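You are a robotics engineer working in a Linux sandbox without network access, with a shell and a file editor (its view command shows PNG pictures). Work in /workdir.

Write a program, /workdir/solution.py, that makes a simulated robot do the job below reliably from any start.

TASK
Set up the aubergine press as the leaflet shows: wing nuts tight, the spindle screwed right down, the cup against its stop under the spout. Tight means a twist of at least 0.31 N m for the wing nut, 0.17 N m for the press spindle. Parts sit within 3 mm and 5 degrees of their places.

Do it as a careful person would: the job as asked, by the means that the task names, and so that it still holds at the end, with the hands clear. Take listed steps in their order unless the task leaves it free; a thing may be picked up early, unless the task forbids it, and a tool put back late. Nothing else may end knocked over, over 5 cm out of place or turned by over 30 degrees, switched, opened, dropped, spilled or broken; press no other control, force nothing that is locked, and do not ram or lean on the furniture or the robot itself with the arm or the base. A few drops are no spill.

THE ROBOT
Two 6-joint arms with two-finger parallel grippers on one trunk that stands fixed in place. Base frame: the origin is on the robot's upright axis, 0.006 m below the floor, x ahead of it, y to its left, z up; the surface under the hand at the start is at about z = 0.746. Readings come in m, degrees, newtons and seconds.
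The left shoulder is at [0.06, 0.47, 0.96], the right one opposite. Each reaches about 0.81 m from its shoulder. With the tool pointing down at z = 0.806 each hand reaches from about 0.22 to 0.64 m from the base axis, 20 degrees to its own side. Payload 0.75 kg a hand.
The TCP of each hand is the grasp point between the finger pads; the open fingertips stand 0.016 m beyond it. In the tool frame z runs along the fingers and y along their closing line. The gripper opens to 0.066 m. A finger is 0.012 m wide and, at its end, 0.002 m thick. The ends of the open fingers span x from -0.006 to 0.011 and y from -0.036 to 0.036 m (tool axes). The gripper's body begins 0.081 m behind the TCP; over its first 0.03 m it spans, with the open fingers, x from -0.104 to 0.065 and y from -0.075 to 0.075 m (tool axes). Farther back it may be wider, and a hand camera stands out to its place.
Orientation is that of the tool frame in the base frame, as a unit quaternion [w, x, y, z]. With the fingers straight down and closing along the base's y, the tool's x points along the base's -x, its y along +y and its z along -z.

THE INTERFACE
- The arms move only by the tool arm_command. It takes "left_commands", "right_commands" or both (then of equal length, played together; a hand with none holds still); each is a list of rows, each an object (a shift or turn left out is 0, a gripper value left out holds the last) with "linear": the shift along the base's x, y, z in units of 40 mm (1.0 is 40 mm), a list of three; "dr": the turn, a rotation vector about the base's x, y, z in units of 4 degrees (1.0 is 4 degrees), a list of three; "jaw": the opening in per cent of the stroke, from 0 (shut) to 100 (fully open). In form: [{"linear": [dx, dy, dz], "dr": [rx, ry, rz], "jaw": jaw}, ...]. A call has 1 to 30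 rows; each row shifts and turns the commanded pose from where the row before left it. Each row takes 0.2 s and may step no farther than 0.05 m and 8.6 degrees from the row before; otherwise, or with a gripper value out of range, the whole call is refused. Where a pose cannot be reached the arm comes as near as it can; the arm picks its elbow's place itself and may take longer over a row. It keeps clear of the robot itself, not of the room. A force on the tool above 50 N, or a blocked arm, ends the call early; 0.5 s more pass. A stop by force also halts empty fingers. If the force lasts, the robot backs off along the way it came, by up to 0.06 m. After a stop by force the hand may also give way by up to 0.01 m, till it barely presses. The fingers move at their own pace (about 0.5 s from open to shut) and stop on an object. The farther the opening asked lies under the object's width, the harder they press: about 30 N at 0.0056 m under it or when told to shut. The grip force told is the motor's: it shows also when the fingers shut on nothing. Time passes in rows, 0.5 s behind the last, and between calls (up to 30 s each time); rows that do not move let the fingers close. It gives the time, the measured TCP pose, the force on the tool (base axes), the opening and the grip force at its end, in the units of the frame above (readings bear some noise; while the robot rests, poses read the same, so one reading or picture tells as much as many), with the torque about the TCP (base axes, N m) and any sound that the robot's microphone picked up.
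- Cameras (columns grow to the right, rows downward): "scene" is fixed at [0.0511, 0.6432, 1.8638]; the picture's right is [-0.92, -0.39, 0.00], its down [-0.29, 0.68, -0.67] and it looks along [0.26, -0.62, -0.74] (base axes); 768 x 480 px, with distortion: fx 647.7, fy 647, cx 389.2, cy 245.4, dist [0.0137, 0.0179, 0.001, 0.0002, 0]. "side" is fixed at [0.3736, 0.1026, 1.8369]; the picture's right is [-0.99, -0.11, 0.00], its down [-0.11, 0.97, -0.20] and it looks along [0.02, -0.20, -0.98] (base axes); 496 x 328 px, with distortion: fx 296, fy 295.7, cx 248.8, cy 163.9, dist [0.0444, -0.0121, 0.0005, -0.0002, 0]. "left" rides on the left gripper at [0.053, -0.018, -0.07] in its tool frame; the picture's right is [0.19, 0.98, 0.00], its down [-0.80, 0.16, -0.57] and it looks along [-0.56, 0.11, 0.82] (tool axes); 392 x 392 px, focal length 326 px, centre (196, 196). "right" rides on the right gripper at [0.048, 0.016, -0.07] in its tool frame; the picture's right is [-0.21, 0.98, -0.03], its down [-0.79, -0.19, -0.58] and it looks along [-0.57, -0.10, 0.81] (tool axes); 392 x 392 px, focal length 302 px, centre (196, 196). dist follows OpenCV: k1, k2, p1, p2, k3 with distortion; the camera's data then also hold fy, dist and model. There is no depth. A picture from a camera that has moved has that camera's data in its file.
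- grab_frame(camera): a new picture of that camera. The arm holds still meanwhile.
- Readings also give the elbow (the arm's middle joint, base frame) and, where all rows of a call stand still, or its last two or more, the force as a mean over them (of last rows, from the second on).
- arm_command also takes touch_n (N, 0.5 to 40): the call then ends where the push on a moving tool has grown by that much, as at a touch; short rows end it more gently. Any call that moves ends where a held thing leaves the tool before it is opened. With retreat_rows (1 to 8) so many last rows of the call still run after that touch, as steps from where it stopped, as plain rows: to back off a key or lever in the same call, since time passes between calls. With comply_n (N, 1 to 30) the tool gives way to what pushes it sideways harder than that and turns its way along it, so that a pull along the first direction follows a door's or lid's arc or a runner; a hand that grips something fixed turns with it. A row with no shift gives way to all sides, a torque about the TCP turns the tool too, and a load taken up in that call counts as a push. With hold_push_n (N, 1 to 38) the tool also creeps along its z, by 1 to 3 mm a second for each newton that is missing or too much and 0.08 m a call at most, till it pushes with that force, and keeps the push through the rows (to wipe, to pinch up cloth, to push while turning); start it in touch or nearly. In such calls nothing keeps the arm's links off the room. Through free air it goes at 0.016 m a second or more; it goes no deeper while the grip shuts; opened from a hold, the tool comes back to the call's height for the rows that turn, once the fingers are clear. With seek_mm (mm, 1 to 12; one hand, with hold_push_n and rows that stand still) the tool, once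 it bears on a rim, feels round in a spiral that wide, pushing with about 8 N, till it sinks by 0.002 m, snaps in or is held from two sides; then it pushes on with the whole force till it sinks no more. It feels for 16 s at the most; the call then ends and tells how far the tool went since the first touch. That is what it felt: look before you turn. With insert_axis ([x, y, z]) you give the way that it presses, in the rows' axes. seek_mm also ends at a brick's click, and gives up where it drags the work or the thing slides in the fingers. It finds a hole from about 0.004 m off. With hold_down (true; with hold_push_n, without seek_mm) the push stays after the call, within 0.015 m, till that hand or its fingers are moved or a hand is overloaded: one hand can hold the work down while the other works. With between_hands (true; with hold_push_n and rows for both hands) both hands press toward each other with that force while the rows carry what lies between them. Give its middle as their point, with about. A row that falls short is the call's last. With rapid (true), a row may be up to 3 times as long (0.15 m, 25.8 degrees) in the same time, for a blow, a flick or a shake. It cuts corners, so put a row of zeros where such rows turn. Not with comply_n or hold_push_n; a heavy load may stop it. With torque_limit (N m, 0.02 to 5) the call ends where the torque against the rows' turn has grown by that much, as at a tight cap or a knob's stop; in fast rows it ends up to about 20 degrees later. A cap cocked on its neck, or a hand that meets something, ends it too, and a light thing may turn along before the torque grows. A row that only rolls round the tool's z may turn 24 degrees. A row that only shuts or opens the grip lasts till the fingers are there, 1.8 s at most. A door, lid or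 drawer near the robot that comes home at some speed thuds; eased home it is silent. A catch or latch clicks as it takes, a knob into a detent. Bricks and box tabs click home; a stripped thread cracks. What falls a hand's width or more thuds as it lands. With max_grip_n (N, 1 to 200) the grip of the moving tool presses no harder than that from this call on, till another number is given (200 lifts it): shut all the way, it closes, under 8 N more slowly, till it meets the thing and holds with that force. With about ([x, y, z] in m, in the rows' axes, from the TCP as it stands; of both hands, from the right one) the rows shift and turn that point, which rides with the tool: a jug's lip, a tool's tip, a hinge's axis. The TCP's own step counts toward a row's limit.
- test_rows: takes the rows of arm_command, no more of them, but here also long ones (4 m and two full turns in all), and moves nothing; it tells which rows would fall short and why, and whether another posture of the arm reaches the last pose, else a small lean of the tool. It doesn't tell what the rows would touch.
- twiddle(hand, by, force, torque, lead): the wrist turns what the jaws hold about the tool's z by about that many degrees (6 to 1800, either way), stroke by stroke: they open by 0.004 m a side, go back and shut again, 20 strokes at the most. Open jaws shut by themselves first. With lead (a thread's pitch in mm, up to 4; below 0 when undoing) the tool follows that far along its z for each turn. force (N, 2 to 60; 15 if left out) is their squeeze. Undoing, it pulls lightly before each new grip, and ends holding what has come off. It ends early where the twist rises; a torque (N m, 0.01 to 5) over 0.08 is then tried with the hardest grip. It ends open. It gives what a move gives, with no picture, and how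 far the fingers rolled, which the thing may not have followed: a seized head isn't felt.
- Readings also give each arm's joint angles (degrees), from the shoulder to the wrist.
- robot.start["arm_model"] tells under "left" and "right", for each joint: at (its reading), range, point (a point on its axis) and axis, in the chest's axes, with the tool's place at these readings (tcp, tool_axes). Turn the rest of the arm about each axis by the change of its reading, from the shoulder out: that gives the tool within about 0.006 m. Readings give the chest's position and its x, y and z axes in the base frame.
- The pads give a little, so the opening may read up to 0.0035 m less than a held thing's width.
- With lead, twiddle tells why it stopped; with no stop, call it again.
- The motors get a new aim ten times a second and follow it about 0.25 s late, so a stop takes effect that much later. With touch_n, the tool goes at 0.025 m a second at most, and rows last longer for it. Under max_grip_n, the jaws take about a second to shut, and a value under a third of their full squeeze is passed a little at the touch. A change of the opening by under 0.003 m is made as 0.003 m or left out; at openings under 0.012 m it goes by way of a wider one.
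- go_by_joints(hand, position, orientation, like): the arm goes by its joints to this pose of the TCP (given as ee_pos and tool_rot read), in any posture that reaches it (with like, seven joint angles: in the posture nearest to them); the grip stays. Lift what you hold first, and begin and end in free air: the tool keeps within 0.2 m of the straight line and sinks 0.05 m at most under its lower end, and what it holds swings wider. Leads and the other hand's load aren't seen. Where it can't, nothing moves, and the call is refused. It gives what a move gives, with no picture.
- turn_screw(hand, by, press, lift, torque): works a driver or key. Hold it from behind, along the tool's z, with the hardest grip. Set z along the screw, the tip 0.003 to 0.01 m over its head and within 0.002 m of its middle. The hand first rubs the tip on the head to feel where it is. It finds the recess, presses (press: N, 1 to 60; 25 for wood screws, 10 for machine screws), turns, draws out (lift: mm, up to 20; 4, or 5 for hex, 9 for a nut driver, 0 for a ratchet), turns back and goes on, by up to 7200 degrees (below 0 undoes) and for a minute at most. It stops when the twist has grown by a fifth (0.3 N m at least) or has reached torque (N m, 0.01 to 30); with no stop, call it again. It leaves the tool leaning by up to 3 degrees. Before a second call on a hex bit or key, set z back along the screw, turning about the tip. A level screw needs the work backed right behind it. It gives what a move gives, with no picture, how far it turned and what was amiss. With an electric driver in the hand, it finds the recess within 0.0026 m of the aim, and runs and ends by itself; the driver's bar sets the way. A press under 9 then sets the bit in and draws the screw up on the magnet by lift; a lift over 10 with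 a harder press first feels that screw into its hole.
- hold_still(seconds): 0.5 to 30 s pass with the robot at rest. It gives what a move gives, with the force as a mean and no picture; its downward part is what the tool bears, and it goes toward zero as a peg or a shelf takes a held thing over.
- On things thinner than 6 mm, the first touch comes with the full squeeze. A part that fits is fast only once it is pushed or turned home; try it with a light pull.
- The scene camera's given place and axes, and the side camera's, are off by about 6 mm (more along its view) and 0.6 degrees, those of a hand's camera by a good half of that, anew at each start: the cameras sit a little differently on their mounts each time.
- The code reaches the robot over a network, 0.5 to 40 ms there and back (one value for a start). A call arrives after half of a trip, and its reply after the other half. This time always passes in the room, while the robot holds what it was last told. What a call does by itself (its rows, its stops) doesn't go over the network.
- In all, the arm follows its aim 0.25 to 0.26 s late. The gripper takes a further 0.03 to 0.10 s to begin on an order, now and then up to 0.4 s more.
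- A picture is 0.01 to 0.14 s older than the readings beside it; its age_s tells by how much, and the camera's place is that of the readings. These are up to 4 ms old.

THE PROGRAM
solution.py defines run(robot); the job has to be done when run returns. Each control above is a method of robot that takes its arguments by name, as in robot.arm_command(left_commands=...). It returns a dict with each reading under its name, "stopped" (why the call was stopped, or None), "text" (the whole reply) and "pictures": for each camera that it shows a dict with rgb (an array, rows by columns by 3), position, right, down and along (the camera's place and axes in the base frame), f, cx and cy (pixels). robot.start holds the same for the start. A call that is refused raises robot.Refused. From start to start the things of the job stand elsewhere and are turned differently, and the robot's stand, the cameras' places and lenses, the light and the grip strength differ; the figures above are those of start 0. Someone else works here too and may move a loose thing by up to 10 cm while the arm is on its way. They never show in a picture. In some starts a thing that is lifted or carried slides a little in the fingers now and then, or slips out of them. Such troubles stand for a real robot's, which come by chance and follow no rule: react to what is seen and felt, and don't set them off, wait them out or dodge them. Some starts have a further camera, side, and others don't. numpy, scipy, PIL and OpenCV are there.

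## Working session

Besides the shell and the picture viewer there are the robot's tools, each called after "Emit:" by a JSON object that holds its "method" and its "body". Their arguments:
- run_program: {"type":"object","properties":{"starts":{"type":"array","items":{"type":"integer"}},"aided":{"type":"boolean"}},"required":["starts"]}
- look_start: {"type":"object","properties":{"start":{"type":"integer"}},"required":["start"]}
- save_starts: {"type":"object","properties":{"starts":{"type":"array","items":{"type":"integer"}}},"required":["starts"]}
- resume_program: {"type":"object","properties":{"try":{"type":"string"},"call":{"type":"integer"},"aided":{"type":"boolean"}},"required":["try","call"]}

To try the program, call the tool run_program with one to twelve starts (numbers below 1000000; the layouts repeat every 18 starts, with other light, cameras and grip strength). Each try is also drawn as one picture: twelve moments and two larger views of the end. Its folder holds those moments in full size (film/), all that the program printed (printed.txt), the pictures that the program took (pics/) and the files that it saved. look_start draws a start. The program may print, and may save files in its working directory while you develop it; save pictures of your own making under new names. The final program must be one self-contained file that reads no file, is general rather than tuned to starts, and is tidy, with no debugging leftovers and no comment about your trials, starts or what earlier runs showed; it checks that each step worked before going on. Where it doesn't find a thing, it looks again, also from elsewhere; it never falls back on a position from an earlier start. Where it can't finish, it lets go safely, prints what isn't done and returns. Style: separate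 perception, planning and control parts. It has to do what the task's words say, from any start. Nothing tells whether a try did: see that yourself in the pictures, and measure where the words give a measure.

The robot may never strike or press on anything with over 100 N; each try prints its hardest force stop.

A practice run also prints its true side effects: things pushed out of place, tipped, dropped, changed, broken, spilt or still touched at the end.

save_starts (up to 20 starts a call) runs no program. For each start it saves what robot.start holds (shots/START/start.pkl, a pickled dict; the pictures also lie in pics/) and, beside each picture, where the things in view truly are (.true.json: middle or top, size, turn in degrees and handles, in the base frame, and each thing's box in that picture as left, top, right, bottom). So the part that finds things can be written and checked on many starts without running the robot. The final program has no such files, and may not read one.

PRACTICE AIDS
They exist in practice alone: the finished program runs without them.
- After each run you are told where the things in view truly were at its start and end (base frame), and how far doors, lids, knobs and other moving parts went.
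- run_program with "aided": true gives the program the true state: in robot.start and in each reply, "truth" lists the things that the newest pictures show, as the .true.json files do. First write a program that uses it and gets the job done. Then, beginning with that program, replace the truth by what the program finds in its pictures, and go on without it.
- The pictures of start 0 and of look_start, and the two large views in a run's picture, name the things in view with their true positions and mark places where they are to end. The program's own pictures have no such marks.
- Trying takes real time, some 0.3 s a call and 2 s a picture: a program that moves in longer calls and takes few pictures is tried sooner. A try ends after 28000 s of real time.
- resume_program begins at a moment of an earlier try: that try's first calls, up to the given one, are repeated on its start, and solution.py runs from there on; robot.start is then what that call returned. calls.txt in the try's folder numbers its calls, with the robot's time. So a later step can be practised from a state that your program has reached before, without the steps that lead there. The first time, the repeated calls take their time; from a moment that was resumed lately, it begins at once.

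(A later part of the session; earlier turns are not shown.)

```bash
cd /workdir && cat src/h_job.py
```

```text
# ======================================================================================
# Skills: looking, taking, setting down, screwing
# ======================================================================================

# Viewpoints high above the table: bearing from the shoulder toward the middle, reach, height, turn, lean, roll.
SURVEY = ((0, 0.28, 1.09, 0, -25, 0), (5, 0.42, 1.12, 25, -10, 15), (8, 0.49, 1.10, 60, 15, 0),
          (20, 0.40, 1.06, -15, 5, -20), (25, 0.29, 1.14, 10, -15, 0), (30, 0.44, 1.06, -35, -15, 0),
          (35, 0.56, 1.10, 20, 40, 20), (42, 0.42, 1.12, 0, 0, -15), (45, 0.58, 1.06, -45, 25, 0),
          (55, 0.45, 1.06, 15, -15, 10), (58, 0.48, 1.10, -70, 5, -10), (50, 0.58, 1.08, -10, 45, 0))
NUT_TWIST = 0.31  # N m
KNOB_SQUEEZE = 12  # N; the knob's lobes prise the fingers apart at about 0.6 N m


class Skills:
    def __init__(self, robot):
        self.link = Link(robot)
        self.rig = Rig(robot.start)
        self.scene = Scene(self.rig)
        self.planner = Planner(self.rig, self.scene)
        self.arms = {hand: Arm(self.link, self.rig, hand) for hand in SIDE}
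        self.origins = {}
        self.fixed_cameras = [name for name in robot.start["pictures"] if name not in SIDE]

    @property
    def plan(self):
        self.planner.note_arms(self.link.joints(), self.link.openings())
        return self.planner

    def view(self, camera):
        return self.rig.view(camera, self.link.picture(camera), self.link.joints(), self.link.openings())

    def move(self, hand, q):
        persist(lambda: self.arms[hand].travel(self.plan.route(hand, q), 0.7 if hand in self.scene.held else 1.0))

    def rest_posture(self, hand):
        return inverse(hand, Pose(shoulder(hand) + [0.24, 0.1 * SIDE[hand], 0.13], tool_axes(20 * DEG * SIDE[hand], 0)))

    def is_parked(self, hand):
        return np.abs(self.arms[hand].q - self.rest_posture(hand)).max() < 5 * DEG

    def park(self, hand):
        if not self.is_parked(hand):
            self.move(hand, self.rest_posture(hand))

    def survey(self, offset=0.0):
        """Pictures of the whole table from both hands and the fixed cameras."""
        views = [self.view(camera) for camera in self.fixed_cameras]
        for hand, arm in self.arms.items():
            inward = -SIDE[hand] * DEG
            for way, reach, height, turn, lean, roll in SURVEY:
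                place = level(shoulder(hand)) + reach * along(way * inward + offset) + height * UP
                axes = tool_axes((way + turn) * inward, lean * DEG, roll * inward)
                arm.travel([arm.q, inverse(hand, Pose(place, axes))])
                views.append(self.view(hand))
            arm.travel([arm.q, self.rest_posture(hand)])
        return views

    def get_ready(self):
        """Calibrates the arms and finds the press and its parts."""
        for hand, arm in self.arms.items():
            arm.travel([arm.q, self.rest_posture(hand)])
            arm.relax()
        views, missing = [], ["table"]
        for offset in (0, 8 * DEG, -8 * DEG):
            views += self.survey(offset)
            calibrate(self.rig, views)
            missing = self.scene.search_all(views)
            if not missing:
                return
        raise Trouble("not found: " + ", ".join(missing))

    def look(self, hand, points, distance, count=2, screens=(), views=()):
        """Adds pictures of these points by one hand's camera, each from another side."""
        views = list(views)
        for _ in range(count):
            self.move(hand, self.plan.lookout(hand, points, distance, [v.pose.p for v in views], screens))
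            views.append(self.view(hand))
        return views

    def refit(self, name, views, spread):
        """Corrects where a thing stands; tells whether all the views show it there."""
        thing = self.scene.things[name]
        fits = [self.scene.fit(name, thing.at(thing.pose.turned(turn * DEG * UP)), views, spread)
                for turn in ((0, 45, -45, 90) if thing.kind == "nut" else (0,))]
        fit = max(filter(None, fits), key=lambda f: f.quality + 0.04 * (f is fits[0]), default=None)
        if fit and fit.weakest > 0.75 * GOOD_FIT[fit.thing.kind]:
            self.scene.things[name] = fit.thing
            return True
        return False

    def refit_held(self, hand, views, spread):
        fit = EdgeFit(self.rig, self.scene.held[hand], views, spread, self.scene.others(None), hand)
        if fit.quality > 0.9 * GOOD_FIT[fit.thing.kind]:
            self.scene.held[hand] = fit.thing
            return True
        return False

    def find(self, name):
        """Looks for a thing that is not where it was: about that place first, then all over the table."""
        last = self.scene.things[name]
        hand = "left" if last.pose.p[1] > -0.05 else "right"
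        self.park(OTHER[hand])
        below = level(last.pose.p) + self.rig.table * UP
        around = np.array([below + 0.08 * along(a * DEG) + 0.02 * UP for a in range(0, 360, 45)])
        views = self.look(hand, around, 0.36, 3, [Thing("zone", Pose(below), solids=[Tube(130, 0, 60)])])
        if not self.scene.search_again(name, views + [self.view(camera) for camera in self.fixed_cameras]):
            self.park(hand)
            if not self.scene.search_again(name, self.survey()):
                raise Trouble(f"the {name} is not to be found")

    def reach(self, name, hand, hold, opening):
        """Takes two close looks at a thing and sets the open fingers about it; tells whether it was at its place."""
        arm, things = self.arms[hand], self.scene.things
        self.park(OTHER[hand])
        arm.jaws(JAW_STROKE)
        eye = approach(things[name].pose @ hold)[0] @ self.rig.mount(hand).p
        self.move(hand, self.plan.lookout(hand, things[name].surface()[::4], 0.19, [eye]))
        views = [self.view(hand)]
        if not self.refit(name, views, upright_leeway(PARTS[name], 2)):
            return False
        self.move(hand, self.rig.joints(hand, approach(things[name].pose @ hold)[0]))
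        views.append(self.view(hand))
        if not any(self.refit(name, chosen, upright_leeway(PARTS[name], 2)) for chosen in (views, views[1:])):
            return False
        _, above, grasp = approach(things[name].pose @ hold)
        arm.jaws(opening)
        arm.slide(above)
        arm.relax()
        arm.settle(above, aside=1.5 * MM, height=4 * MM)
        if not self.scene.has_gone(name, [self.view(hand)], 0.6):
            arm.slide(grasp.shifted(2 * MM * UP), 0.25)
            if arm.tool.p[2] - grasp.p[2] < 12 * MM and arm.settle(grasp, height=1.3 * MM):
                return True
        say("REACH failed", arm.miss(grasp, (0, 0, 0))[:3] / MM)
        arm.relax()
        self.withdraw(hand)
        return False

    def grasp(self, hand, thing, grip, force):
        """Shuts the fingers; tells whether they stopped at the thing's width."""
        arm = self.arms[hand]
        arm.jaws(0.0, force)
        say("opening %.1f for %.1f" % (arm.opening / MM, grip.width * thing.scale))
        return arm.opening > 1 * MM and -4.5 < arm.opening / MM - grip.width * thing.scale < 3 + 0.1 * grip.width

    def take(self, name, leg):
        """Takes hold of a thing; tells whether that worked."""
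        hand, things = leg.hold.hand, self.scene.things
        arm = self.arms[hand]
        things[name] = things[name].at(leg.start)
        if not self.reach(name, hand, leg.hold.tool, opening_for(leg.hold.grip)):
            return False
        if not self.grasp(hand, things[name], leg.hold.grip, HANDLING[PARTS[name]].force):
            arm.jaws(opening_for(leg.hold.grip))
            self.withdraw(hand)
            return False
        held = arm.tool.inverse() @ things[name].pose
        held = held.shifted([0, leg.hold.tool.inverse().p[1] - held.p[1], 0])
        self.origins[hand] = name, things[name].pose
        self.scene.held[hand] = things.pop(name).at(held)
        return True

    def hoist(self, hand):
        """Lifts the held thing; where it is too heavy for that, draws it nearer first."""
        arm, kind = self.arms[hand], self.scene.held[hand].kind
        for _ in range(3):
            start = arm.tool
            if arm.lift(HANDLING[kind].lift * MM):
                say("load %.1f" % arm.load, tr(kind, arm.tool.p))
                self.refit_held(hand, [self.view(hand)], leeway((1.5, 1, 1.5), (3, 3, 3)))
                return
            say("TOO HEAVY", (arm.tool.p - start.p) / MM, tr(kind, arm.tool.p))
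            arm.load /= 2
            arm.slide(start, 0.3)
            arm.slide(self.plan.drag(hand), 0.3)
            self.origins[hand] = self.origins[hand][0], self.origins[hand][1].shifted(level(arm.tool.p - start.p))
            say("dragged", (arm.tool.p - start.p) / MM, tr(kind, arm.tool.p))
        raise Trouble(f"the {kind} can't be lifted")

    def refit_base(self, base, views):
        """Corrects where the press stands, and the part of it that takes the next one."""
        for name in dict.fromkeys(("press", base)):
            self.refit(name, views, leeway((1.5, 1.5, 1), (0, 0, 0.3 * (name in SYMMETRY))))

    def measure(self, hand, base, points):
        """Sees, with both hands' cameras, where the held thing is against its base."""
        views = self.look(OTHER[hand], points, 0.17 + norm(np.ptp(points, axis=0)) / 2, views=[self.view(hand)])
        self.park(OTHER[hand])
        if base:
            self.refit_base(base, views)
        return any(self.refit_held(hand, views, leeway((2 * wide,) * 3, (3 * wide,) * 3)) for wide in (1, 3))

    def tool_for(self, hand, pose):
        """The tool's pose that brings the held thing to this pose."""
        return pose @ self.scene.held[hand].pose.inverse()

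    def withdraw(self, hand):
        away, above, _ = approach(self.arms[hand].tool)
        self.arms[hand].slide(above, 0.3)
        self.arms[hand].slide(away)

    def let_go(self, hand, pose=None):
        """Opens the hand, takes it away, and notes where the thing comes to rest."""
        arm = self.arms[hand]
        held, width = self.scene.held.pop(hand), arm.opening
        self.scene.things[self.origins[hand][0]] = held.at(pose or arm.tool @ held.pose)
        arm.load = 0.0
        arm.relax()
        arm.jaws(width + 8 * MM)
        arm.jaws(width + 21 * MM)
        self.withdraw(hand)

    def insert(self, hand, base, seat, depth):
        """Lowers the held thing into its seat, a pose in its base's frame, which it enters from this height."""
        arm, things = self.arms[hand], self.scene.things
        for _ in range(4):
            pose = things[base].pose @ seat if base else seat
            hover = (depth + HOVER) * UP + 1.5 * MM * arm.load * unit(level(shoulder(hand) - pose.p))
            self.move(hand, self.rig.joints(hand, self.tool_for(hand, pose).shifted(hover)))
            arm.relax()
            surface = self.scene.held[hand].at(pose.shifted((depth + HOVER / 2) * UP)).surface()
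            if not self.measure(hand, base, surface[surface[:, 2] < surface[:, 2].min() + 0.03][::3]):
                continue
            pose = things[base].pose @ seat if base else seat
            goal, point = self.tool_for(hand, pose), self.scene.held[hand].pose.p
            if self.enter(arm, goal, point, depth):
                if not base or self.scene.held[hand].kind not in THREADS or self.engage(hand):
                    return
            arm.relax()
            arm.slide(arm.tool.shifted((depth + HOVER + arm.miss(goal, point)[2]) * UP), 0.3)
        raise Trouble(f"the {self.origins[hand][0]} does not go into its seat")

    def enter(self, arm, goal, point, depth):
        """Lines a held point up above a rim and lowers it to the goal; tells whether it got there."""
        arm.slide(goal.shifted((depth + 15 * MM) * UP), 0.3)
        arm.relax()
        arm.settle(goal.shifted((depth + 11 * MM) * UP), point, 0.9 * MM, 4 * MM, 0.8 * DEG)
        if depth > 15 * MM and arm.lower(goal.shifted((depth - 9 * MM) * UP), point) > 0:
            say("blocked at the rim")
            return False
        kind, on_rod = self.scene.held[arm.hand].kind, depth > 0.1  # from there a tube can only slide home
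        beyond, left = (10 if kind in THREADS else 4) * MM, 0.0
        with suppress(Halted if on_rod else ()):
            if depth > 15 * MM:
                arm.feed(goal.shifted(6 * MM * UP))
            left = arm.lower(goal.shifted(-beyond * UP), point, gently=kind == "cup") - beyond
        say("left %.1f" % (left / MM), tr(self.scene.held[arm.hand].kind, arm.tool @ point))
        return on_rod or left < (11 if kind == "basket" else 4) * MM  # the heavy basket may sag in the fingers

    def engage(self, hand):
        """Rights the held thing and turns it into its thread; tells whether it then withstands a light pull."""
        arm = self.arms[hand]
        now = arm.tool @ self.scene.held[hand].pose
        upright = self.tool_for(hand, Pose(now.p, rot_z(now.yaw)))
        if now.tilt > 1 * DEG:
            arm.slide(upright.shifted(-1.5 * MM * UP), 0.2)
            say("righted from %.1f to %.1f" % (now.tilt / DEG, (arm.tool @ self.scene.held[hand].pose).tilt / DEG), tr(self.scene.held[hand].kind, now.p))
        angle = -self.plan.room_to_turn(hand, now.p)
        arm.swing(now.p, angle, upright.turned(angle * UP, now.p).shifted(-3 * MM * UP), 0.5)
        low = arm.tool
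        try:
            arm.slide(low.shifted(10 * MM * UP), 0.2)
        except Halted:
            return True
        risen = arm.tool.p[2] - low.p[2]
        say("engage %.0f risen %.1f" % (angle / DEG, risen / MM), tr(self.scene.held[hand].kind, now.p), arm.opening)
        arm.relax()
        return risen < 5 * MM

    def centre(self, hand, spot):
        """Slides the held thing, just clear of what it stands on, to this spot."""
        arm, held = self.arms[hand], self.scene.held[hand].pose
        now = arm.tool @ held
        goal = self.tool_for(hand, Pose(level(spot) + (now.p[2] + 1.5 * MM) * UP, rot_z(now.yaw)))
        way = level(goal.p - arm.tool.p)
        if norm(way) > 8 * MM:
            arm.slide(goal.shifted(-4 * MM * unit(way)), 0.15)
        arm.settle(goal, held.p, 0.6 * MM, 1.2 * MM, tries=8)
        say("centred", arm.miss(goal, held.p)[:3] / MM, tr(self.scene.held[hand].kind, arm.tool @ held.p))

    def put_back(self, hand):
        """Sets the held thing down where it was taken or, failing that, on what is below it."""
        arm = self.arms[hand]
        try:
            self.insert(hand, None, self.origins[hand][1], HANDLING[self.scene.held[hand].kind].lift * MM - 20 * MM)
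        except Trouble:
            if arm.opening > 1 * MM:
                arm.lower(arm.tool.shifted((self.rig.table + 0.02 - arm.tool.p[2]) * UP))
        self.let_go(hand)

    def make_safe(self):
        """Frees the hands after a mishap; tells whether a thing has slipped out of one."""
        lost = False
        for hand, arm in self.arms.items():
            if hand in self.scene.held:
                arm.jaws(0.0, HANDLING[self.scene.held[hand].kind].force)
                if arm.opening > 1 * MM:
                    self.put_back(hand)
                else:
                    lost = True
                    self.let_go(hand)
            elif not self.is_parked(hand):
                arm.jaws(arm.opening + 16 * MM)
                self.withdraw(hand)
        return lost

    def note_turn(self, name, turn):
        """Notes that a thing has been turned, and has gone along its thread."""
        thing = self.scene.things[name]
        sunk = THREADS[thing.kind].pitch * thing.scale * MM * turn / (2 * math.pi)
        self.scene.things[name] = thing.at(thing.pose.turned(turn * UP).shifted(sunk * UP))

    def screw_nut(self, name):
        """Runs a started nut down and forces it on until it is tight."""
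        for _ in range(20):
            self.run_down(name)
            if self.force_on(name):
                return
        raise Trouble(f"the {name} does not get tight")

    def run_down(self, name):
        """Pushes a nut round by its wings, half a turn a stroke, until it sticks."""
        things, stance = self.scene.things, self.plan.stance(name)
        arm, stuck = self.arms[stance.hand], False
        say("STANCE", stance.hand, np.degrees(stance[1:]), "%.0f" % (bearing(things[name].pose.p - shoulder(arm.hand)) / DEG))
        self.park(OTHER[arm.hand])
        arm.jaws(0.0)
        self.move(arm.hand, self.rig.joints(arm.hand, poke_pose(things[name], stance, math.pi).shifted(HOVER * UP)))
        for _ in range(30):
            self.refit(name, [self.view(arm.hand)], leeway((0.6, 0.6, 0.6), (0, 0, 10)))
            if stuck:
                return
            nut, angle = things[name], stroke_start(things[name], stance)
            say("STROKE", "%.0f" % (angle / DEG), nut.pose.p / MM, "%.0f" % (nut.pose.yaw / DEG % 180), tr("nut", nut.pose.p))
            set_down(arm, poke_pose(nut, stance, angle), FINGER_END)
            stuck = sweep(arm, nut, stance)
            self.note_turn(name, poke_place(nut, stance, arm.tool)[0] - angle + WING_GAP)
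            arm.relax()
            arm.slide(arm.tool.shifted(HOVER * UP), 1.0)
            arm.slide(poke_pose(things[name], stance, math.pi).shifted(HOVER * UP), 1.0)
        raise Trouble(f"the {name} does not go down")

    def force_on(self, name):
        """Tightens a nut that has come down on its seat; tells whether that worked."""
        things, (hand, wing, tool) = self.scene.things, self.plan.crank(name)
        arm, things[name] = self.arms[hand], things[name].at(wing)
        self.park(OTHER[hand])
        arm.jaws(JAW_STROKE)
        self.move(hand, self.rig.joints(hand, backed_off(tool)))
        self.refit(name, [self.view(hand)], leeway((1, 1, 0.6), (0, 0, 3)))
        nut, tool = things[name], things[name].pose @ (wing.inverse() @ tool)
        say("CRANK", hand, "lean %.0f" % (180 - tool.tilt / DEG), "wing %.0f from heading, %.0f from radial" % ((wing.yaw - bearing(tool.r[:, 2])) / DEG % 360, (wing.yaw - bearing(wing.p - shoulder(hand))) / DEG % 360), "%.0f" % (nut.pose.yaw / DEG % 180), tr("nut", nut.pose.p))
        set_down(arm, tool.shifted(8 * MM * wing.r[:, 1]), finger_edge(tool.r))
        arm.settle(tool.shifted(1.5 * MM * wing.r[:, 1]), finger_edge(tool.r), 1 * MM, 1.2 * MM, 3 * DEG, 5)
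        arm.relax()
        twist = press_home(arm, nut, finger_edge(tool.r))
        say("TWIST %.2f" % twist, bool(self.view(hand)))
        arm.relax()
        self.withdraw(hand)
        return twist > 1.25 * NUT_TWIST

    def screw_spindle(self, name):
        """Turns a started spindle by its knob, a sixth of a turn a stroke, until it is tight."""
        things, stance = self.scene.things, self.plan.stance(name)
        arm, start = self.arms[stance.hand], knob_pose(things[name], stance, stroke_start(things[name], stance))
        say("STANCE", stance.hand, np.degrees(stance[1:]), "%.0f" % (bearing(things[name].pose.p - shoulder(arm.hand)) / DEG))
        if not self.reach(name, arm.hand, things[name].pose.inverse() @ start, JAW_STROKE):
            raise Trouble(f"the {name} is not on its thread")
        for _ in range(80):
            tight = False
            if self.grasp(arm.hand, things[name], KNOB, KNOB_SQUEEZE):
                before = arm.heading
                tight = wrench(arm, things[name], stance)
                self.note_turn(name, wrap(arm.heading - before))
                say("stroke %.0f" % (wrap(arm.heading - before) / DEG), things[name].pose.p / MM, "%.0f" % (things[name].pose.yaw / DEG % 60), tr("spindle"))
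            arm.relax()
            arm.jaws(JAW_STROKE)
            if tight:
                return self.withdraw(arm.hand)
            self.swing_back(name, stance)
        raise Trouble(f"the {name} does not get tight")

    def swing_back(self, name, stance):
        """Takes the open fingers round the knob to where the next stroke begins, as the hand's camera sees it."""
        arm, things = self.arms[stance.hand], self.scene.things
        angle = stroke_start(things[name], stance)
        for _ in range(3):
            turn = wrap(stance.heading + angle - arm.heading)
            arm.swing(things[name].pose.p, turn, knob_pose(things[name], stance, angle), 1.2)
            views = [self.view(arm.hand)]
            if not self.refit(name, views, leeway((0.7, 0.7, 0.7), (0, 0, 6))):
                self.refit(name, views, leeway((2, 2, 2), (0, 0, 20)))
            planned, angle = angle, stroke_start(things[name], stance)
            if abs(angle - planned) < 6 * DEG:
                break
        arm.settle(knob_pose(things[name], stance, angle), (0, 0, 0), 1.5 * MM, 2 * MM, 2 * DEG, 6)


def set_down(arm, pose, point):
    """Brings the tool down from above, so that this point of it is where the pose has it."""
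    arm.slide(pose.shifted(HOVER * UP), 1.0)
    arm.relax()
    arm.slide(pose)
    arm.settle(pose, point, 1.5 * MM, 2 * MM, 3 * DEG, 4)


def sweep(arm, nut, stance):
    """Pushes a wing round to the far side with the fingers' end; tells whether it stuck on the way."""
    tolerance, step = np.array([1.2 * MM, 1.2 * MM, 1.5 * MM, 3 * DEG, 3 * DEG, 3 * DEG]), 20 * DEG
    angle, drag, stalls = poke_place(nut, stance, arm.tool)[0], 1.0, 0
    for _ in range(24):
        goal = max(angle - step, SWEEP_END)
        force = drag * along(stance.heading + goal - 90 * DEG)
        arm.nudge(poke_pose(nut, stance, goal), FINGER_END, tolerance, force=force)
        before, (angle, out, _) = angle, poke_place(nut, stance, arm.tool)
        say("   sweep %.0f drag %.1f" % (angle / DEG, drag), np.array(poke_place(nut, stance, arm.tool)[1:]), (tr("nut", nut.pose.p) + "]").split("]")[1][:11], "%.0f" % norm(arm.link.reply[arm.hand + "_force"]))
        drag = float(np.clip(drag + 1.5 * (angle - goal) / step, 1, 8))
        stalls = stalls + 1 if before - angle < step / 4 else 0
        if stalls == 3 or abs(out - WING_SPOT[0]) > 4.5:  # the fingers may slide along a wing that has stuck
            return True
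        if angle < SWEEP_END + step / 2:
            break
    return False


def press_home(arm, nut, edge):
    """Pushes ever harder on a wing with a finger's edge; gives the twist that the nut has borne at the least."""
    tolerance, twists = np.array([1 * MM, 1 * MM, 1.2 * MM, 3 * DEG, 3 * DEG, 3 * DEG]), [0.0, 0.0]
    for force in range(2, 46, 2):
        place = nut.own(arm.tool @ edge)
        turn, stray = bearing(place) - bearing(PRESS_SPOT), norm(place[:2]) - norm(PRESS_SPOT[:2])
        if not (-40 * DEG < turn < 15 * DEG and abs(stray) < 5 and abs(place[2] - PRESS_SPOT[2]) < 6):
            break
        way, face = nut.pose.yaw + 0.6 * turn - 90 * DEG, -arm.tool.r[:, 0]  # the fingers bend by the rest of the turn
        share = face @ along(way) + 0.2 * abs(face[2])  # friction up or down the wing may add to the torque
        twists.append(-arm.roll_torque / edge[1] / share * norm(place[:2]) * nut.scale * MM)
        say("   press %.0f N: %.0f r %.1f z %.1f" % (force - 2, turn / DEG, norm(place[:2]), place[2]), (tr("nut", nut.pose.p) + "]").split("]")[1][:11], "twist %.2f roll %.2f" % (twists[-1], arm.roll_torque), np.round(arm.link.reply[arm.hand + "_force"] @ rot_z(way + math.pi)), (arm.aim + arm.band(arm.q)[0] - arm.q) / DEG)
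        if np.mean(twists[-3:]) > 1.5 * NUT_TWIST:
            break
        goal = arm.tool.shifted(nut.point(*rot_z(turn - 3 * DEG) @ PRESS_SPOT) - arm.tool @ edge)
        arm.nudge(goal, edge, tolerance, force=force * along(way - 1.3 * DEG * stray))
    return np.convolve(twists, np.ones(3) / 3).max()


def wrench(arm, spindle, stance):
    """Turns the gripped knob to the stroke's end; tells whether it stopped so hard that it prised the fingers apart."""
    narrowest = arm.opening
    for _ in range(7):
        angle = wrap(arm.heading - stance.heading)
        if angle < 3 * DEG - KNOB_SWING:
            break
        goal = max(angle - 16 * DEG, -KNOB_SWING)
        arm.swing(spindle.pose.p, goal - angle, knob_pose(spindle, stance, goal))
        say("   wrench", self_text(arm), tr("spindle")[20:])
        narrowest = min(narrowest, arm.opening)
        if arm.opening > narrowest + 1.2 * MM and arm.roll_torque / arm.tool.r[2, 2] > 0.17:
            return True
    return False
```

```bash
cd /workdir && cat src/i_steps.py
```

```text
# ======================================================================================
# The job
# ======================================================================================

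BAR_SEAT = PLATE_TOP + TUBE_LENGTH
Step = namedtuple("Step", "name base point rim slack run_up", defaults=(None, 0.0))
Step.__doc__ = """A part, what it goes onto, its place there, and the height at which it first meets that. For a part
that nothing centres: how far off it may end, and how far in front of its place it is set down (mm)."""
STEPS = (
    Step("basket", "press", (0, 0, DISH_FLOOR), 81, 2.2),
    Step("plunger", "basket", (0, 0, 53), 81, 2.2),
    Step("first tube", "press", (0, ROD_OFFSET, PLATE_TOP), ROD_TOP),
    Step("second tube", "press", (0, -ROD_OFFSET, PLATE_TOP), ROD_TOP),
    Step("crossbar", "press", (0, 0, BAR_SEAT), ROD_TOP),
    Step("first nut", "press", (0, ROD_OFFSET, ROD_TOP), ROD_TOP),
    Step("second nut", "press", (0, -ROD_OFFSET, ROD_TOP), ROD_TOP),
    Step("spindle", "crossbar", (0, 0, BOSS_TOP), BOSS_TOP),
    Step("cup", "press", (CUP_PLACE + 1.3, 0, PLATE_TOP), PLATE_TOP, 2.2, 24),
)


def place_of(step, scene):
    base, kind = scene.things[step.base], PARTS[step.name]
    poses = spun(Pose(base.point(*step.point), rot_z(base.pose.yaw + 90 * DEG)), 180 if kind == "crossbar" else 10)
    if kind == "crossbar":  # its holes leave room for a cant, which eases a long reach
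        poses = [pose.turned(cant * DEG * pose.r[:, 0], pose @ (BAR_TOP / 3 * MM * UP))
                 for pose in poses for cant in (0, -4, 4, -8, 8)]
    entry = base.pose.r @ [-step.run_up, 0, step.rim - step.point[2]] * base.scale * MM + HOVER * UP
    return Place(poses, entry, -30 * DEG * (kind in THREADS))


class Job(Skills):
    def deal(self, first, second):
        """Shares two like parts between their two places in the easier way."""
        things = self.scene.things
        twins, costs = (things[first.name], things[second.name]), []
        for order in (twins, twins[::-1]):
            things[first.name], things[second.name] = order
            costs.append(self.plan.carry(first.name, place_of(first, self.scene))[0])
            del things[first.name]
            costs[-1] += self.plan.carry(second.name, place_of(second, self.scene))[0]
        say("deal", np.array(costs))
        things[first.name], things[second.name] = twins if costs[0] <= costs[1] else twins[::-1]

    def bring(self, step):
        """Carries a part to its seat or, if it has to change hands, to a free place on the table."""
        things, place = self.scene.things, place_of(step, self.scene)
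        cost, leg, spare = self.plan.carry(step.name, place)
        if cost == math.inf:
            raise Trouble(f"no hand can carry the {step.name} from where it lies")
        hand, under_spout = leg.hold.hand, step.run_up and self.near_place(step)
        say("LEG", step.name, hand, "%.2f" % leg.cost, "relay" if spare else "", "lean %.0f" % (180 - leg.hold.tool.tilt / DEG), "cant %.0f" % (leg.goal.tilt / DEG), leg.hold.grip[:2])
        if not self.take(step.name, leg):
            return self.find(step.name)
        if not under_spout:
            self.hoist(hand)
            if spare:
                self.insert(hand, None, leg.goal, 0.0)
                return self.let_go(hand, leg.goal)
            seat = things[step.base].pose.inverse() @ leg.goal.shifted(level(place.entry))
            self.insert(hand, step.base, seat, place.entry[2] - HOVER)
        if step.slack:
            self.centre(hand, self.spot(step))
        self.let_go(hand, Pose(self.spot(step), rot_z((self.arms[hand].tool @ self.scene.held[hand].pose).yaw)))

    def spot(self, step):
        """Where a part is to end; one that nothing centres is lined up with the press itself."""
        press, base = (self.scene.things[name] for name in ("press", step.base))
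        return base.point(*step.point) + bool(step.slack) * level(press.pose.p - base.pose.p)

    def offset(self, step):
        return self.scene.things[step.name].pose.p - self.spot(step)

    def near_place(self, step):
        return norm(level(self.offset(step))) < 0.02

    def in_place(self, step):
        """Looks whether a part sits where it belongs."""
        things, kind = self.scene.things, PARTS[step.name]
        drop = max(self.offset(step)[2], 0 if kind in THREADS else -math.inf)
        things[step.name] = things[step.name].at(things[step.name].pose.shifted(-drop * UP))
        points, views = things[step.name].surface()[::4], []
        hand = min(SIDE, key=lambda side: norm(self.arms[side].tool.p - points.mean(0)))
        spread = upright_leeway(kind, 2) + leeway((0, 0, 1), (1, 1, 0))
        self.arms[hand].jaws(JAW_STROKE)
        for count in (2, 1, 1):
            views = self.look(hand, points, 0.14 + norm(np.ptp(points, axis=0)) / 2, count, views=views)
            self.refit_base(step.base, views[-2:])
            if any(self.refit(step.name, views[-2:], wide * spread) for wide in (1, 3)):
                break
        else:
            self.find(step.name)
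        offset, sunk = self.offset(step) / MM, THREADS[kind].travel if kind in THREADS else 0
        say("CHECK", step.name, offset, "tilt %.1f" % (things[step.name].pose.tilt / DEG), tr(kind, things[step.name].pose.p))
        return (norm(offset[:2]) < (step.slack or 3.5) and -6 - sunk < offset[2] < 3
                and things[step.name].pose.tilt < 4.5 * DEG)

    def tighten(self, step):
        """Screws a part down and checks that it has gone the whole way."""
        (self.screw_spindle if step.name == "spindle" else self.screw_nut)(step.name)
        thing = self.scene.things[step.name]
        say("TIGHT", step.name, self.offset(step) / MM, tr(PARTS[step.name], thing.pose.p))
        if not self.in_place(step) or self.offset(step)[2] / MM > 2.5 - THREADS[thing.kind].travel * thing.scale:
            raise Trouble(f"the {step.name} binds before it is down")

    def assemble(self, step):
        """Goes on, from whatever the cameras show, until a part is in its place."""
        mishaps, upset, lost = 0, False, False
        for _ in range(14):
            try:
                if upset:
                    lost = self.make_safe() or lost
                if lost and not self.near_place(step):
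                    self.find(step.name)
                upset = lost = False
                if self.near_place(step) and self.in_place(step):
                    return self.tighten(step) if PARTS[step.name] in THREADS else None
                self.bring(step)
            except Trouble as mishap:
                say("MISHAP", mishap)
                mishaps, upset = mishaps + 1, True
                if mishaps == 5:
                    raise mishap
        raise Trouble(f"the {step.name} could not be brought to its place")

    def work(self):
        for step, following in zip(STEPS, STEPS[1:] + STEPS[:1]):
            say("=====", step.name, "clock %.0f" % self.link.reply["clock"])
            if PARTS[step.name] == PARTS[following.name]:
                self.deal(step, following)
            self.assemble(step)
            self.scene.loose.remove(step.name)
            print(f"The {step.name} is {'tight' if PARTS[step.name] in THREADS else 'in place'}.")

    def clear_hands(self):
        for _, hand in itertools.product(range(3), SIDE):
            with suppress(Trouble):
                if self.scene.held:
                    self.make_safe()
                try:
                    self.park(hand)
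                except Trouble:
                    self.withdraw(hand)


def run(robot):
    job = Job(robot)
    try:
        job.get_ready()
        job.work()
        print("The press is set up.")
    except Trouble as trouble:
        print(f"Stopped: {trouble}. Not done:", ", ".join(s.name for s in STEPS if s.name in job.scene.loose))
    finally:
        job.clear_hands()
```

```bash
cd /workdir && cat src/d_vision.py src/e_scene.py
```

```text
# ======================================================================================
# Perception: finding things and fitting their shapes to the edges in the pictures
# ======================================================================================

EDGE_BINS = 8
KEY_HEIGHTS = {"press": (PLATE_TOP, 86), "basket": (81,), "plunger": (13, 45.7), "tube": (158,), "crossbar": (15,),
               "nut": (11, 22), "spindle": (94.8,), "cup": (41,), "block": (32.5,), "leaflet": (0, 268)}
SYMMETRY = {"press": 360, "leaflet": 360, "crossbar": 180, "block": 180, "nut": 180, "spindle": 60}


def levelled(view):
    """The picture at a standard brightness."""
    image = view.rgb.astype(np.float32)
    return cv2.GaussianBlur(image * np.float32(170 / max(np.percentile(image[::4, ::4].max(-1), 85), 30)), (0, 0), 0.6)


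def slopes(image):
    return cv2.Scharr(image, -1, 1, 0, scale=1 / 32), cv2.Scharr(image, -1, 0, 1, scale=1 / 32)


def edge_field(image):
    """For each pixel the edge's strength (0 to 1) times the cosine and sine of twice its normal's angle."""
    gx, gy = slopes(image)
    xx, yy, xy = (cv2.transform(a * b, np.ones((1, 3))) for a, b in ((gx, gx), (gy, gy), (gx, gy)))
    size = np.sqrt(xx + yy) + 1e-3
    return cv2.merge([xx - yy, 2 * xy]) / (size * (size + 12))[..., None]


def edge_pyramid(view):
    """Edge strength by direction, pooled ever more coarsely."""
    if "pyramid" not in view.cache:
        angles = 2 * math.pi * np.arange(EDGE_BINS) / EDGE_BINS
        maps = edge_field(levelled(view)) @ np.array([np.cos(angles), np.sin(angles)], np.float32)
        maps, view.cache["pyramid"] = np.clip(255 * maps, 0, 255).astype(np.uint8), []
        for _ in range(4):
            view.cache["pyramid"].append(cv2.GaussianBlur(maps, (0, 0), 0.6))
            maps = np.ascontiguousarray(cv2.dilate(maps, np.ones((3, 3)))[::2, ::2])
    return view.cache["pyramid"]


def edge_peaks(view, pixels, normals, reach):
    """Offsets and strengths of the edges that lie along each normal."""
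    offsets = np.arange(-reach, reach + 0.01, 0.5)
    places = (pixels[:, None] + offsets[:, None] * normals[:, None]).astype(np.float32)
    if "slopes" not in view.cache:
        view.cache["slopes"] = slopes(levelled(view))
    gx, gy = (cv2.remap(g, places, None, cv2.INTER_CUBIC) for g in view.cache["slopes"])
    nx, ny = normals[:, None, :1], normals[:, None, 1:]
    g = np.maximum(norm(gx * nx + gy * ny) - norm(gy * nx - gx * ny), 0)
    before, here, after = g[:, :-2], g[:, 1:-1], g[:, 2:]
    fine = np.clip(0.5 * (before - after) / np.minimum(before - 2 * here + after, -1e-6), -0.5, 0.5)
    return offsets[1:-1] + 0.5 * fine, ((here >= before) & (here > after)) * here ** 2 / (here ** 2 + 25)


def arm_screens(rig, view):
    """The parts of the robot that may hide something in this view."""
    return [body for hand in SIDE for body in rig.bodies(hand, view.joints[hand], view.openings[hand])
            if hand != view.name or body.kind == "finger"]


def unscreened(rig, view):
    """A mask of the pixels that do not show the robot."""
    if "unscreened" not in view.cache:
        grid = np.stack(np.meshgrid(*(np.arange(1.5, n, 4) for n in view.size)), -1)
        rays = view.rays(grid.reshape(-1, 2))
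        hidden = np.any([b.hides(view.pose.p, view.pose.p + 3 * rays) for b in arm_screens(rig, view)], axis=0)
        hidden = cv2.resize(hidden.reshape(grid.shape[:2]).astype(np.float32), tuple(map(int, view.size)))
        view.cache["unscreened"] = cv2.erode((hidden < 0.1).astype(np.uint8), np.ones((7, 7)),
                                             borderType=cv2.BORDER_CONSTANT, borderValue=0)
    return view.cache["unscreened"]


def leeway(shift_mm, turn_deg, scale=0.0):
    return np.array([*np.multiply(shift_mm, MM), *np.radians(turn_deg), scale]) + 1e-7


class EdgeFit:
    """Fits a thing's pose, and perhaps its scale, to the edges in some views.

    The spread tells how far the guess may be off. A thing in a hand is given and fitted in that
    hand's tool frame, and turns about the grasp point.
    """

    def __init__(self, rig, guess, views, spread, others=(), hand=None):
        self.rig, self.guess, self.views, self.spread, self.others = rig, guess, views, spread, others
        self.frames = [rig.tool(hand, v.joints[hand]) if hand else Pose() for v in views]
        self.pivot = np.zeros(3) if hand else guess.pose.p
        self.change, self.covariance = np.zeros(7), np.diag(spread ** 2)
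        self.quality, self.weakest, self.count = 0.0, 0.0, 0
        self.search()
        for width in (1.3, 0.9, 0.7):
            self.refine(width)

    @property
    def thing(self):
        pose = self.guess.pose.turned(self.change[3:6], self.pivot).shifted(self.change[:3])
        return self.guess.at(pose, self.guess.scale * (1 + self.change[6]))

    def samples(self):
        """For each view that shows the thing: pixels, normals, and how the pixels follow the seven values."""
        thing = self.thing
        for view, frame in zip(self.views, self.frames):
            points, tangents = thing.at(frame @ thing.pose).outline(view.pose.p)
            pixels = view.project(points)
            seen = view.contains(pixels)
            seen[seen] = unscreened(self.rig, view)[tuple(pixels[seen].round().astype(int).T[::-1])] > 0
            for other in self.others:
                seen[seen] = ~other.hides(view.pose.p, points[seen])
            if seen.sum() >= 8:
                d, p = view.derivative(points[seen]), frame.local(points[seen])
                normals = unit((d @ tangents[seen, :, None])[..., 0])[:, ::-1] * [1, -1]
                motion = np.concatenate([np.tile(np.eye(3), (len(p), 1, 1)), -skew(p - self.pivot - self.change[:3]),
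                                         (p - thing.pose.p)[..., None]], 2)
                yield view, pixels[seen], normals, d @ frame.r @ motion

    def search(self):
        """Tries many poses and breeds the best, from coarse to fine."""
        random = np.random.default_rng(0)
        samples = [(view, *(a[::1 + len(pixels) // 120] for a in (pixels, normals, motion)))
                   for view, pixels, normals, motion in self.samples()]
        best = np.zeros((1, 7))
        for width in np.geomspace(1.2, 0.06, 7):
            tries = best[random.integers(len(best), size=500)] + width * random.standard_normal((500, 7))
            tries = np.vstack([best, tries])
            score, count = 0.0, 10
            for view, pixels, normals, motion in samples:
                motion = motion * self.spread
                coarse = int(np.clip(math.log2(0.6 * width * norm(motion).mean() + 1e-9), 0, 3))
                maps = edge_pyramid(view)[coarse]
                at = ((pixels[..., None] + motion @ tries.T) / 2 ** coarse + 0.5).astype(int)
                bins = np.round(np.arctan2(normals[:, 1], normals[:, 0]) * EDGE_BINS / math.pi).astype(int) % EDGE_BINS
                score += maps[at[:, 1].clip(0, maps.shape[0] - 1), at[:, 0].clip(0, maps.shape[1] - 1),
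                              bins[:, None]].sum(0) / 255
                count += len(pixels)
            best = tries[np.argsort(0.002 * (tries ** 2).sum(1) - score / count)[:25]]
        self.change = best[0] * self.spread

    def refine(self, width):
        """Draws the outline to the edges within the width (pixels); each view may be a little off as a whole."""
        terms = [(*edge_peaks(view, pixels, normals, 4), normals, (normals[:, None] @ motion)[:, 0], np.zeros(2))
                 for view, pixels, normals, motion in self.samples()]
        step = np.zeros(7)
        for _ in range(5):
            h, g, hits = np.diag(self.spread ** -2.0), -self.change / self.spread ** 2, []
            shifts = []
            for offsets, strengths, normals, motion, shift in terms:
                pull = strengths * np.exp(-0.5 * ((offsets - (motion @ step + normals @ shift)[:, None]) / width) ** 2)
                pull /= pull.sum(1, keepdims=True) + 0.25
                hits.append(pull.sum())
                rows = np.hstack([motion, normals])
                a, b = (rows.T * pull.sum(1)) @ rows, rows.T @ (pull * offsets).sum(1)
                gain = np.linalg.solve(a[7:, 7:] + np.eye(2) / 0.3 ** 2, np.column_stack([a[7:, :7], b[7:]]))
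                h, g = h + a[:7, :7] - a[:7, 7:] @ gain[:, :7], g + b[:7] - a[:7, 7:] @ gain[:, 7]
                shifts.append(gain)
            self.covariance = np.linalg.inv(h)
            step = self.covariance @ g
            for term, gain in zip(terms, shifts):
                term[4][:] = gain[:, 7] - gain[:, :7] @ step
        self.change = self.change + step
        counts = np.array([len(term[0]) for term in terms])
        self.count = counts.sum()
        self.quality = sum(hits) / (0.8 * self.count + 10)
        self.weakest = ((np.array(hits) + 5) / (0.8 * counts + 5)).min(initial=self.quality)


class TableMap:
    """The edges of several views laid over each other at given heights, to tell where a thing may be."""

    CELL, CORNER, CELLS = 1.5 * MM, np.array([0.17, -0.68]), (580, 860)

    def __init__(self, rig, views):
        self.rig, self.views, self.fields = rig, views, {}

    def field(self, z):
        """The mean edge field, and the mean yellowness, in a level plane."""
        key = round(z / (2 * MM))
        if key not in self.fields:
            total, count = np.zeros(self.CELLS[::-1] + (3,), np.float32), np.zeros(self.CELLS[::-1], np.float32)
            for view in self.views:
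                lens = np.array([[view.f, 0, view.centre[0]], [0, view.f, view.centre[1]], [0, 0, 1]])
                plane = np.column_stack([[self.CELL, 0, 0], [0, self.CELL, 0], [*self.CORNER, z] - view.pose.p])
                warp, flags = lens @ view.pose.r.T @ plane, cv2.INTER_LINEAR | cv2.WARP_INVERSE_MAP
                seen = cv2.warpPerspective(unscreened(self.rig, view), warp, self.CELLS, flags=flags)
                seen *= np.add.outer(*(warp[2, i] * np.arange(self.CELLS[i]) for i in (1, 0))) > -warp[2, 2]
                x, y, w, h = cv2.boundingRect(seen)
                if min(w, h) > 8:
                    image = cv2.warpPerspective(levelled(view), warp @ [[1, 0, x], [0, 1, y], [0, 0, 1]], (w, h),
                                                flags=flags)
                    layers = np.dstack([edge_field(image), np.log((image[..., 1] + 10) / (image[..., 2] + 10))])
                    total[y:y + h, x:x + w] += layers * seen[y:y + h, x:x + w, None]
                    count += seen
            self.fields[key] = cv2.GaussianBlur(total / (count[..., None] + 1), (0, 0), 0.8)
        return self.fields[key]

    def match(self, thing, yaw):
        """How well the thing's level edges agree with the map at each place."""
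        points, tangents = thing.at(Pose(r=rot_z(yaw))).outline(50 * UP)
        half = int(norm(level(points)).max() / self.CELL) + 2
        score, count = 0.0, 0
        for height in np.array(KEY_HEIGHTS[thing.kind]) * thing.scale * MM:
            chosen = (abs(points[:, 2] - height) < 5 * MM) & (abs(tangents[:, 2]) < 0.9)
            twice = 2 * np.arctan2(tangents[chosen, 1], tangents[chosen, 0])
            kernel = np.zeros((2 * half + 1, 2 * half + 1, 2), np.float32)
            cells = (points[chosen, :2] / self.CELL).round().astype(int) + half
            np.add.at(kernel, (cells[:, 1], cells[:, 0]), -np.column_stack([np.cos(twice), np.sin(twice)]))
            field = self.field(thing.pose.p[2] + height)
            score += sum(cv2.filter2D(field[..., i], -1, kernel[..., i], borderType=cv2.BORDER_CONSTANT)
                         for i in (0, 1))
            count += chosen.sum()
        return score / count

    def match_brass(self, thing, yaw):
        """How much yellower than its surroundings the thing's footprint is at each place."""
        points = thing.at(Pose(r=rot_z(yaw))).surface()
        half = int(norm(level(points)).max() / self.CELL) + 2
        kernel = np.zeros((2 * half + 1, 2 * half + 1), np.float32)
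        kernel[tuple(((points[:, 1::-1] / self.CELL).round().astype(int) + half).T)] = 1
        yellow = cv2.GaussianBlur(self.field(thing.pose.p[2] + points[:, 2].mean())[..., 2], (0, 0), 1)
        return cv2.filter2D(cv2.morphologyEx(yellow, cv2.MORPH_TOPHAT, np.ones((25, 25))), -1, kernel / kernel.sum())

    def candidates(self, thing, yaws):
        """Poses of an upright thing whose height and scale are known, the likeliest first."""
        best, best_yaw = np.full(self.CELLS[::-1], -1.0), np.zeros(self.CELLS[::-1])
        for yaw in yaws:
            score = (self.match_brass if thing.kind == "nut" else self.match)(thing, yaw)
            best_yaw[score > best] = yaw
            best = np.maximum(best, score)
        rows, columns = np.nonzero((best == ndimage.maximum_filter(best, 15)) & (best > 0.02))
        for i in np.argsort(-best[rows, columns]):
            place = self.CORNER + self.CELL * np.array([columns[i], rows[i]])
            yield thing.at(Pose([*place, thing.pose.p[2]], rot_z(best_yaw[rows[i], columns[i]])))


# ======================================================================================
# Perception: what stands where
# ======================================================================================

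PARTS = {"block": "block", "basket": "basket", "plunger": "plunger", "crossbar": "crossbar", "cup": "cup",
         "first tube": "tube", "second tube": "tube", "spindle": "spindle", "first nut": "nut", "second nut": "nut"}
FOOT_HEIGHTS = {"tube": (32.5, 0.0), "spindle": (5.0,)}
GOOD_FIT = {"press": 0.55, "leaflet": 0.4, "block": 0.58, "crossbar": 0.66, "basket": 0.55, "plunger": 0.55,
            "cup": 0.55, "tube": 0.5, "spindle": 0.52, "nut": 0.54}


def yaws_to_try(kind):
    period = SYMMETRY.get(kind)
    if period == 360:
        return np.radians(np.arange(-45, 46, 3))
    return np.radians(np.arange(0, period, 15 if kind in ("nut", "spindle") else 3)) if period else [0.0]


def upright_leeway(kind, shift_mm, scale=0.0):
    turn = 0 if kind not in SYMMETRY else 8 if kind in ("nut", "spindle") else 2
    return leeway((shift_mm, shift_mm, 0.6), (0.7 * (kind == "tube"),) * 2 + (turn,), scale)


class Scene:
    """The things that stand somewhere, by name, and those in the hands, in their tool frames."""

    def __init__(self, rig):
        self.rig, self.things, self.held, self.loose = rig, {}, {}, set(PARTS)

    def others(self, name):
        return [thing for other, thing in self.things.items() if other != name]

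    def fit(self, name, guess, views, spread):
        """The fitted thing, or None if the views don't bear it out."""
        fit = EdgeFit(self.rig, guess, views, spread, self.others(name))
        return fit if fit.quality > GOOD_FIT[guess.kind] else None

    def vacant(self, name, guess):
        """Whether no other thing takes up that place."""
        return all(np.mean(other.distance(guess.surface()) < 4 * MM) < 0.45 for other in self.others(name))

    def search(self, name, guesses, table_map, allowed=lambda thing: True, scale_spread=0.0):
        """Looks all over the table for a thing that stands as high, and is as large, as one of the guesses."""
        fits = []
        for guess in guesses:
            candidates = table_map.candidates(guess, yaws_to_try(guess.kind))
            for candidate in itertools.islice((c for c in candidates if allowed(c) and self.vacant(name, c)), 4):
                fits.append(self.fit(name, candidate, table_map.views, upright_leeway(guess.kind, 4, scale_spread)))
        best = max(filter(None, fits), key=lambda fit: fit.quality * fit.count ** 0.1, default=None)
        if best:
            self.things[name] = best.thing
        return best

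    def search_part(self, name, table_map):
        kind, scale = PARTS[name], self.things["press"].scale
        feet = [Pose((self.rig.table + height * scale * MM) * UP) for height in FOOT_HEIGHTS.get(kind, (0.0,))]
        return self.search(name, [Thing(kind, foot, scale) for foot in feet], table_map)

    def has_gone(self, name, views, share=0.85):
        """Whether the views show the thing's place well, but not the thing."""
        fit = EdgeFit(self.rig, self.things[name], views, upright_leeway(PARTS[name], 2), self.others(name))
        return fit.count > 100 and fit.quality < share * GOOD_FIT[PARTS[name]]

    def search_again(self, name, views):
        """Looks for a thing that has moved, and for the loose things that moved with it; tells whether it was found."""
        names = [other for other in PARTS if other == name or other in self.loose and self.has_gone(other, views)]
        last, table_map = {other: self.things.pop(other) for other in names}, TableMap(self.rig, views)
        missing = [other for other in names if not self.search_part(other, table_map)]
        self.things.update({other: last[other] for other in missing})
        return name not in missing

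    def search_all(self, views):
        """Looks for the press and all about it; gives the names of the parts that are missing."""
        table_map, floor = TableMap(self.rig, views), Pose(self.rig.table * UP)
        self.things.clear()
        if not self.search("press", [Thing("press", floor, s) for s in (0.92, 1.0)], table_map, scale_spread=0.03):
            return ["press"]
        self.search("leaflet", [Thing("leaflet", floor, s) for s in (0.96, 1.0, 1.04)], table_map,
                    lambda thing: self.things["press"].pose.local(thing.pose.p)[0] > 0.15, 0.02)
        return [name for name in PARTS if not self.search_part(name, table_map)]
```

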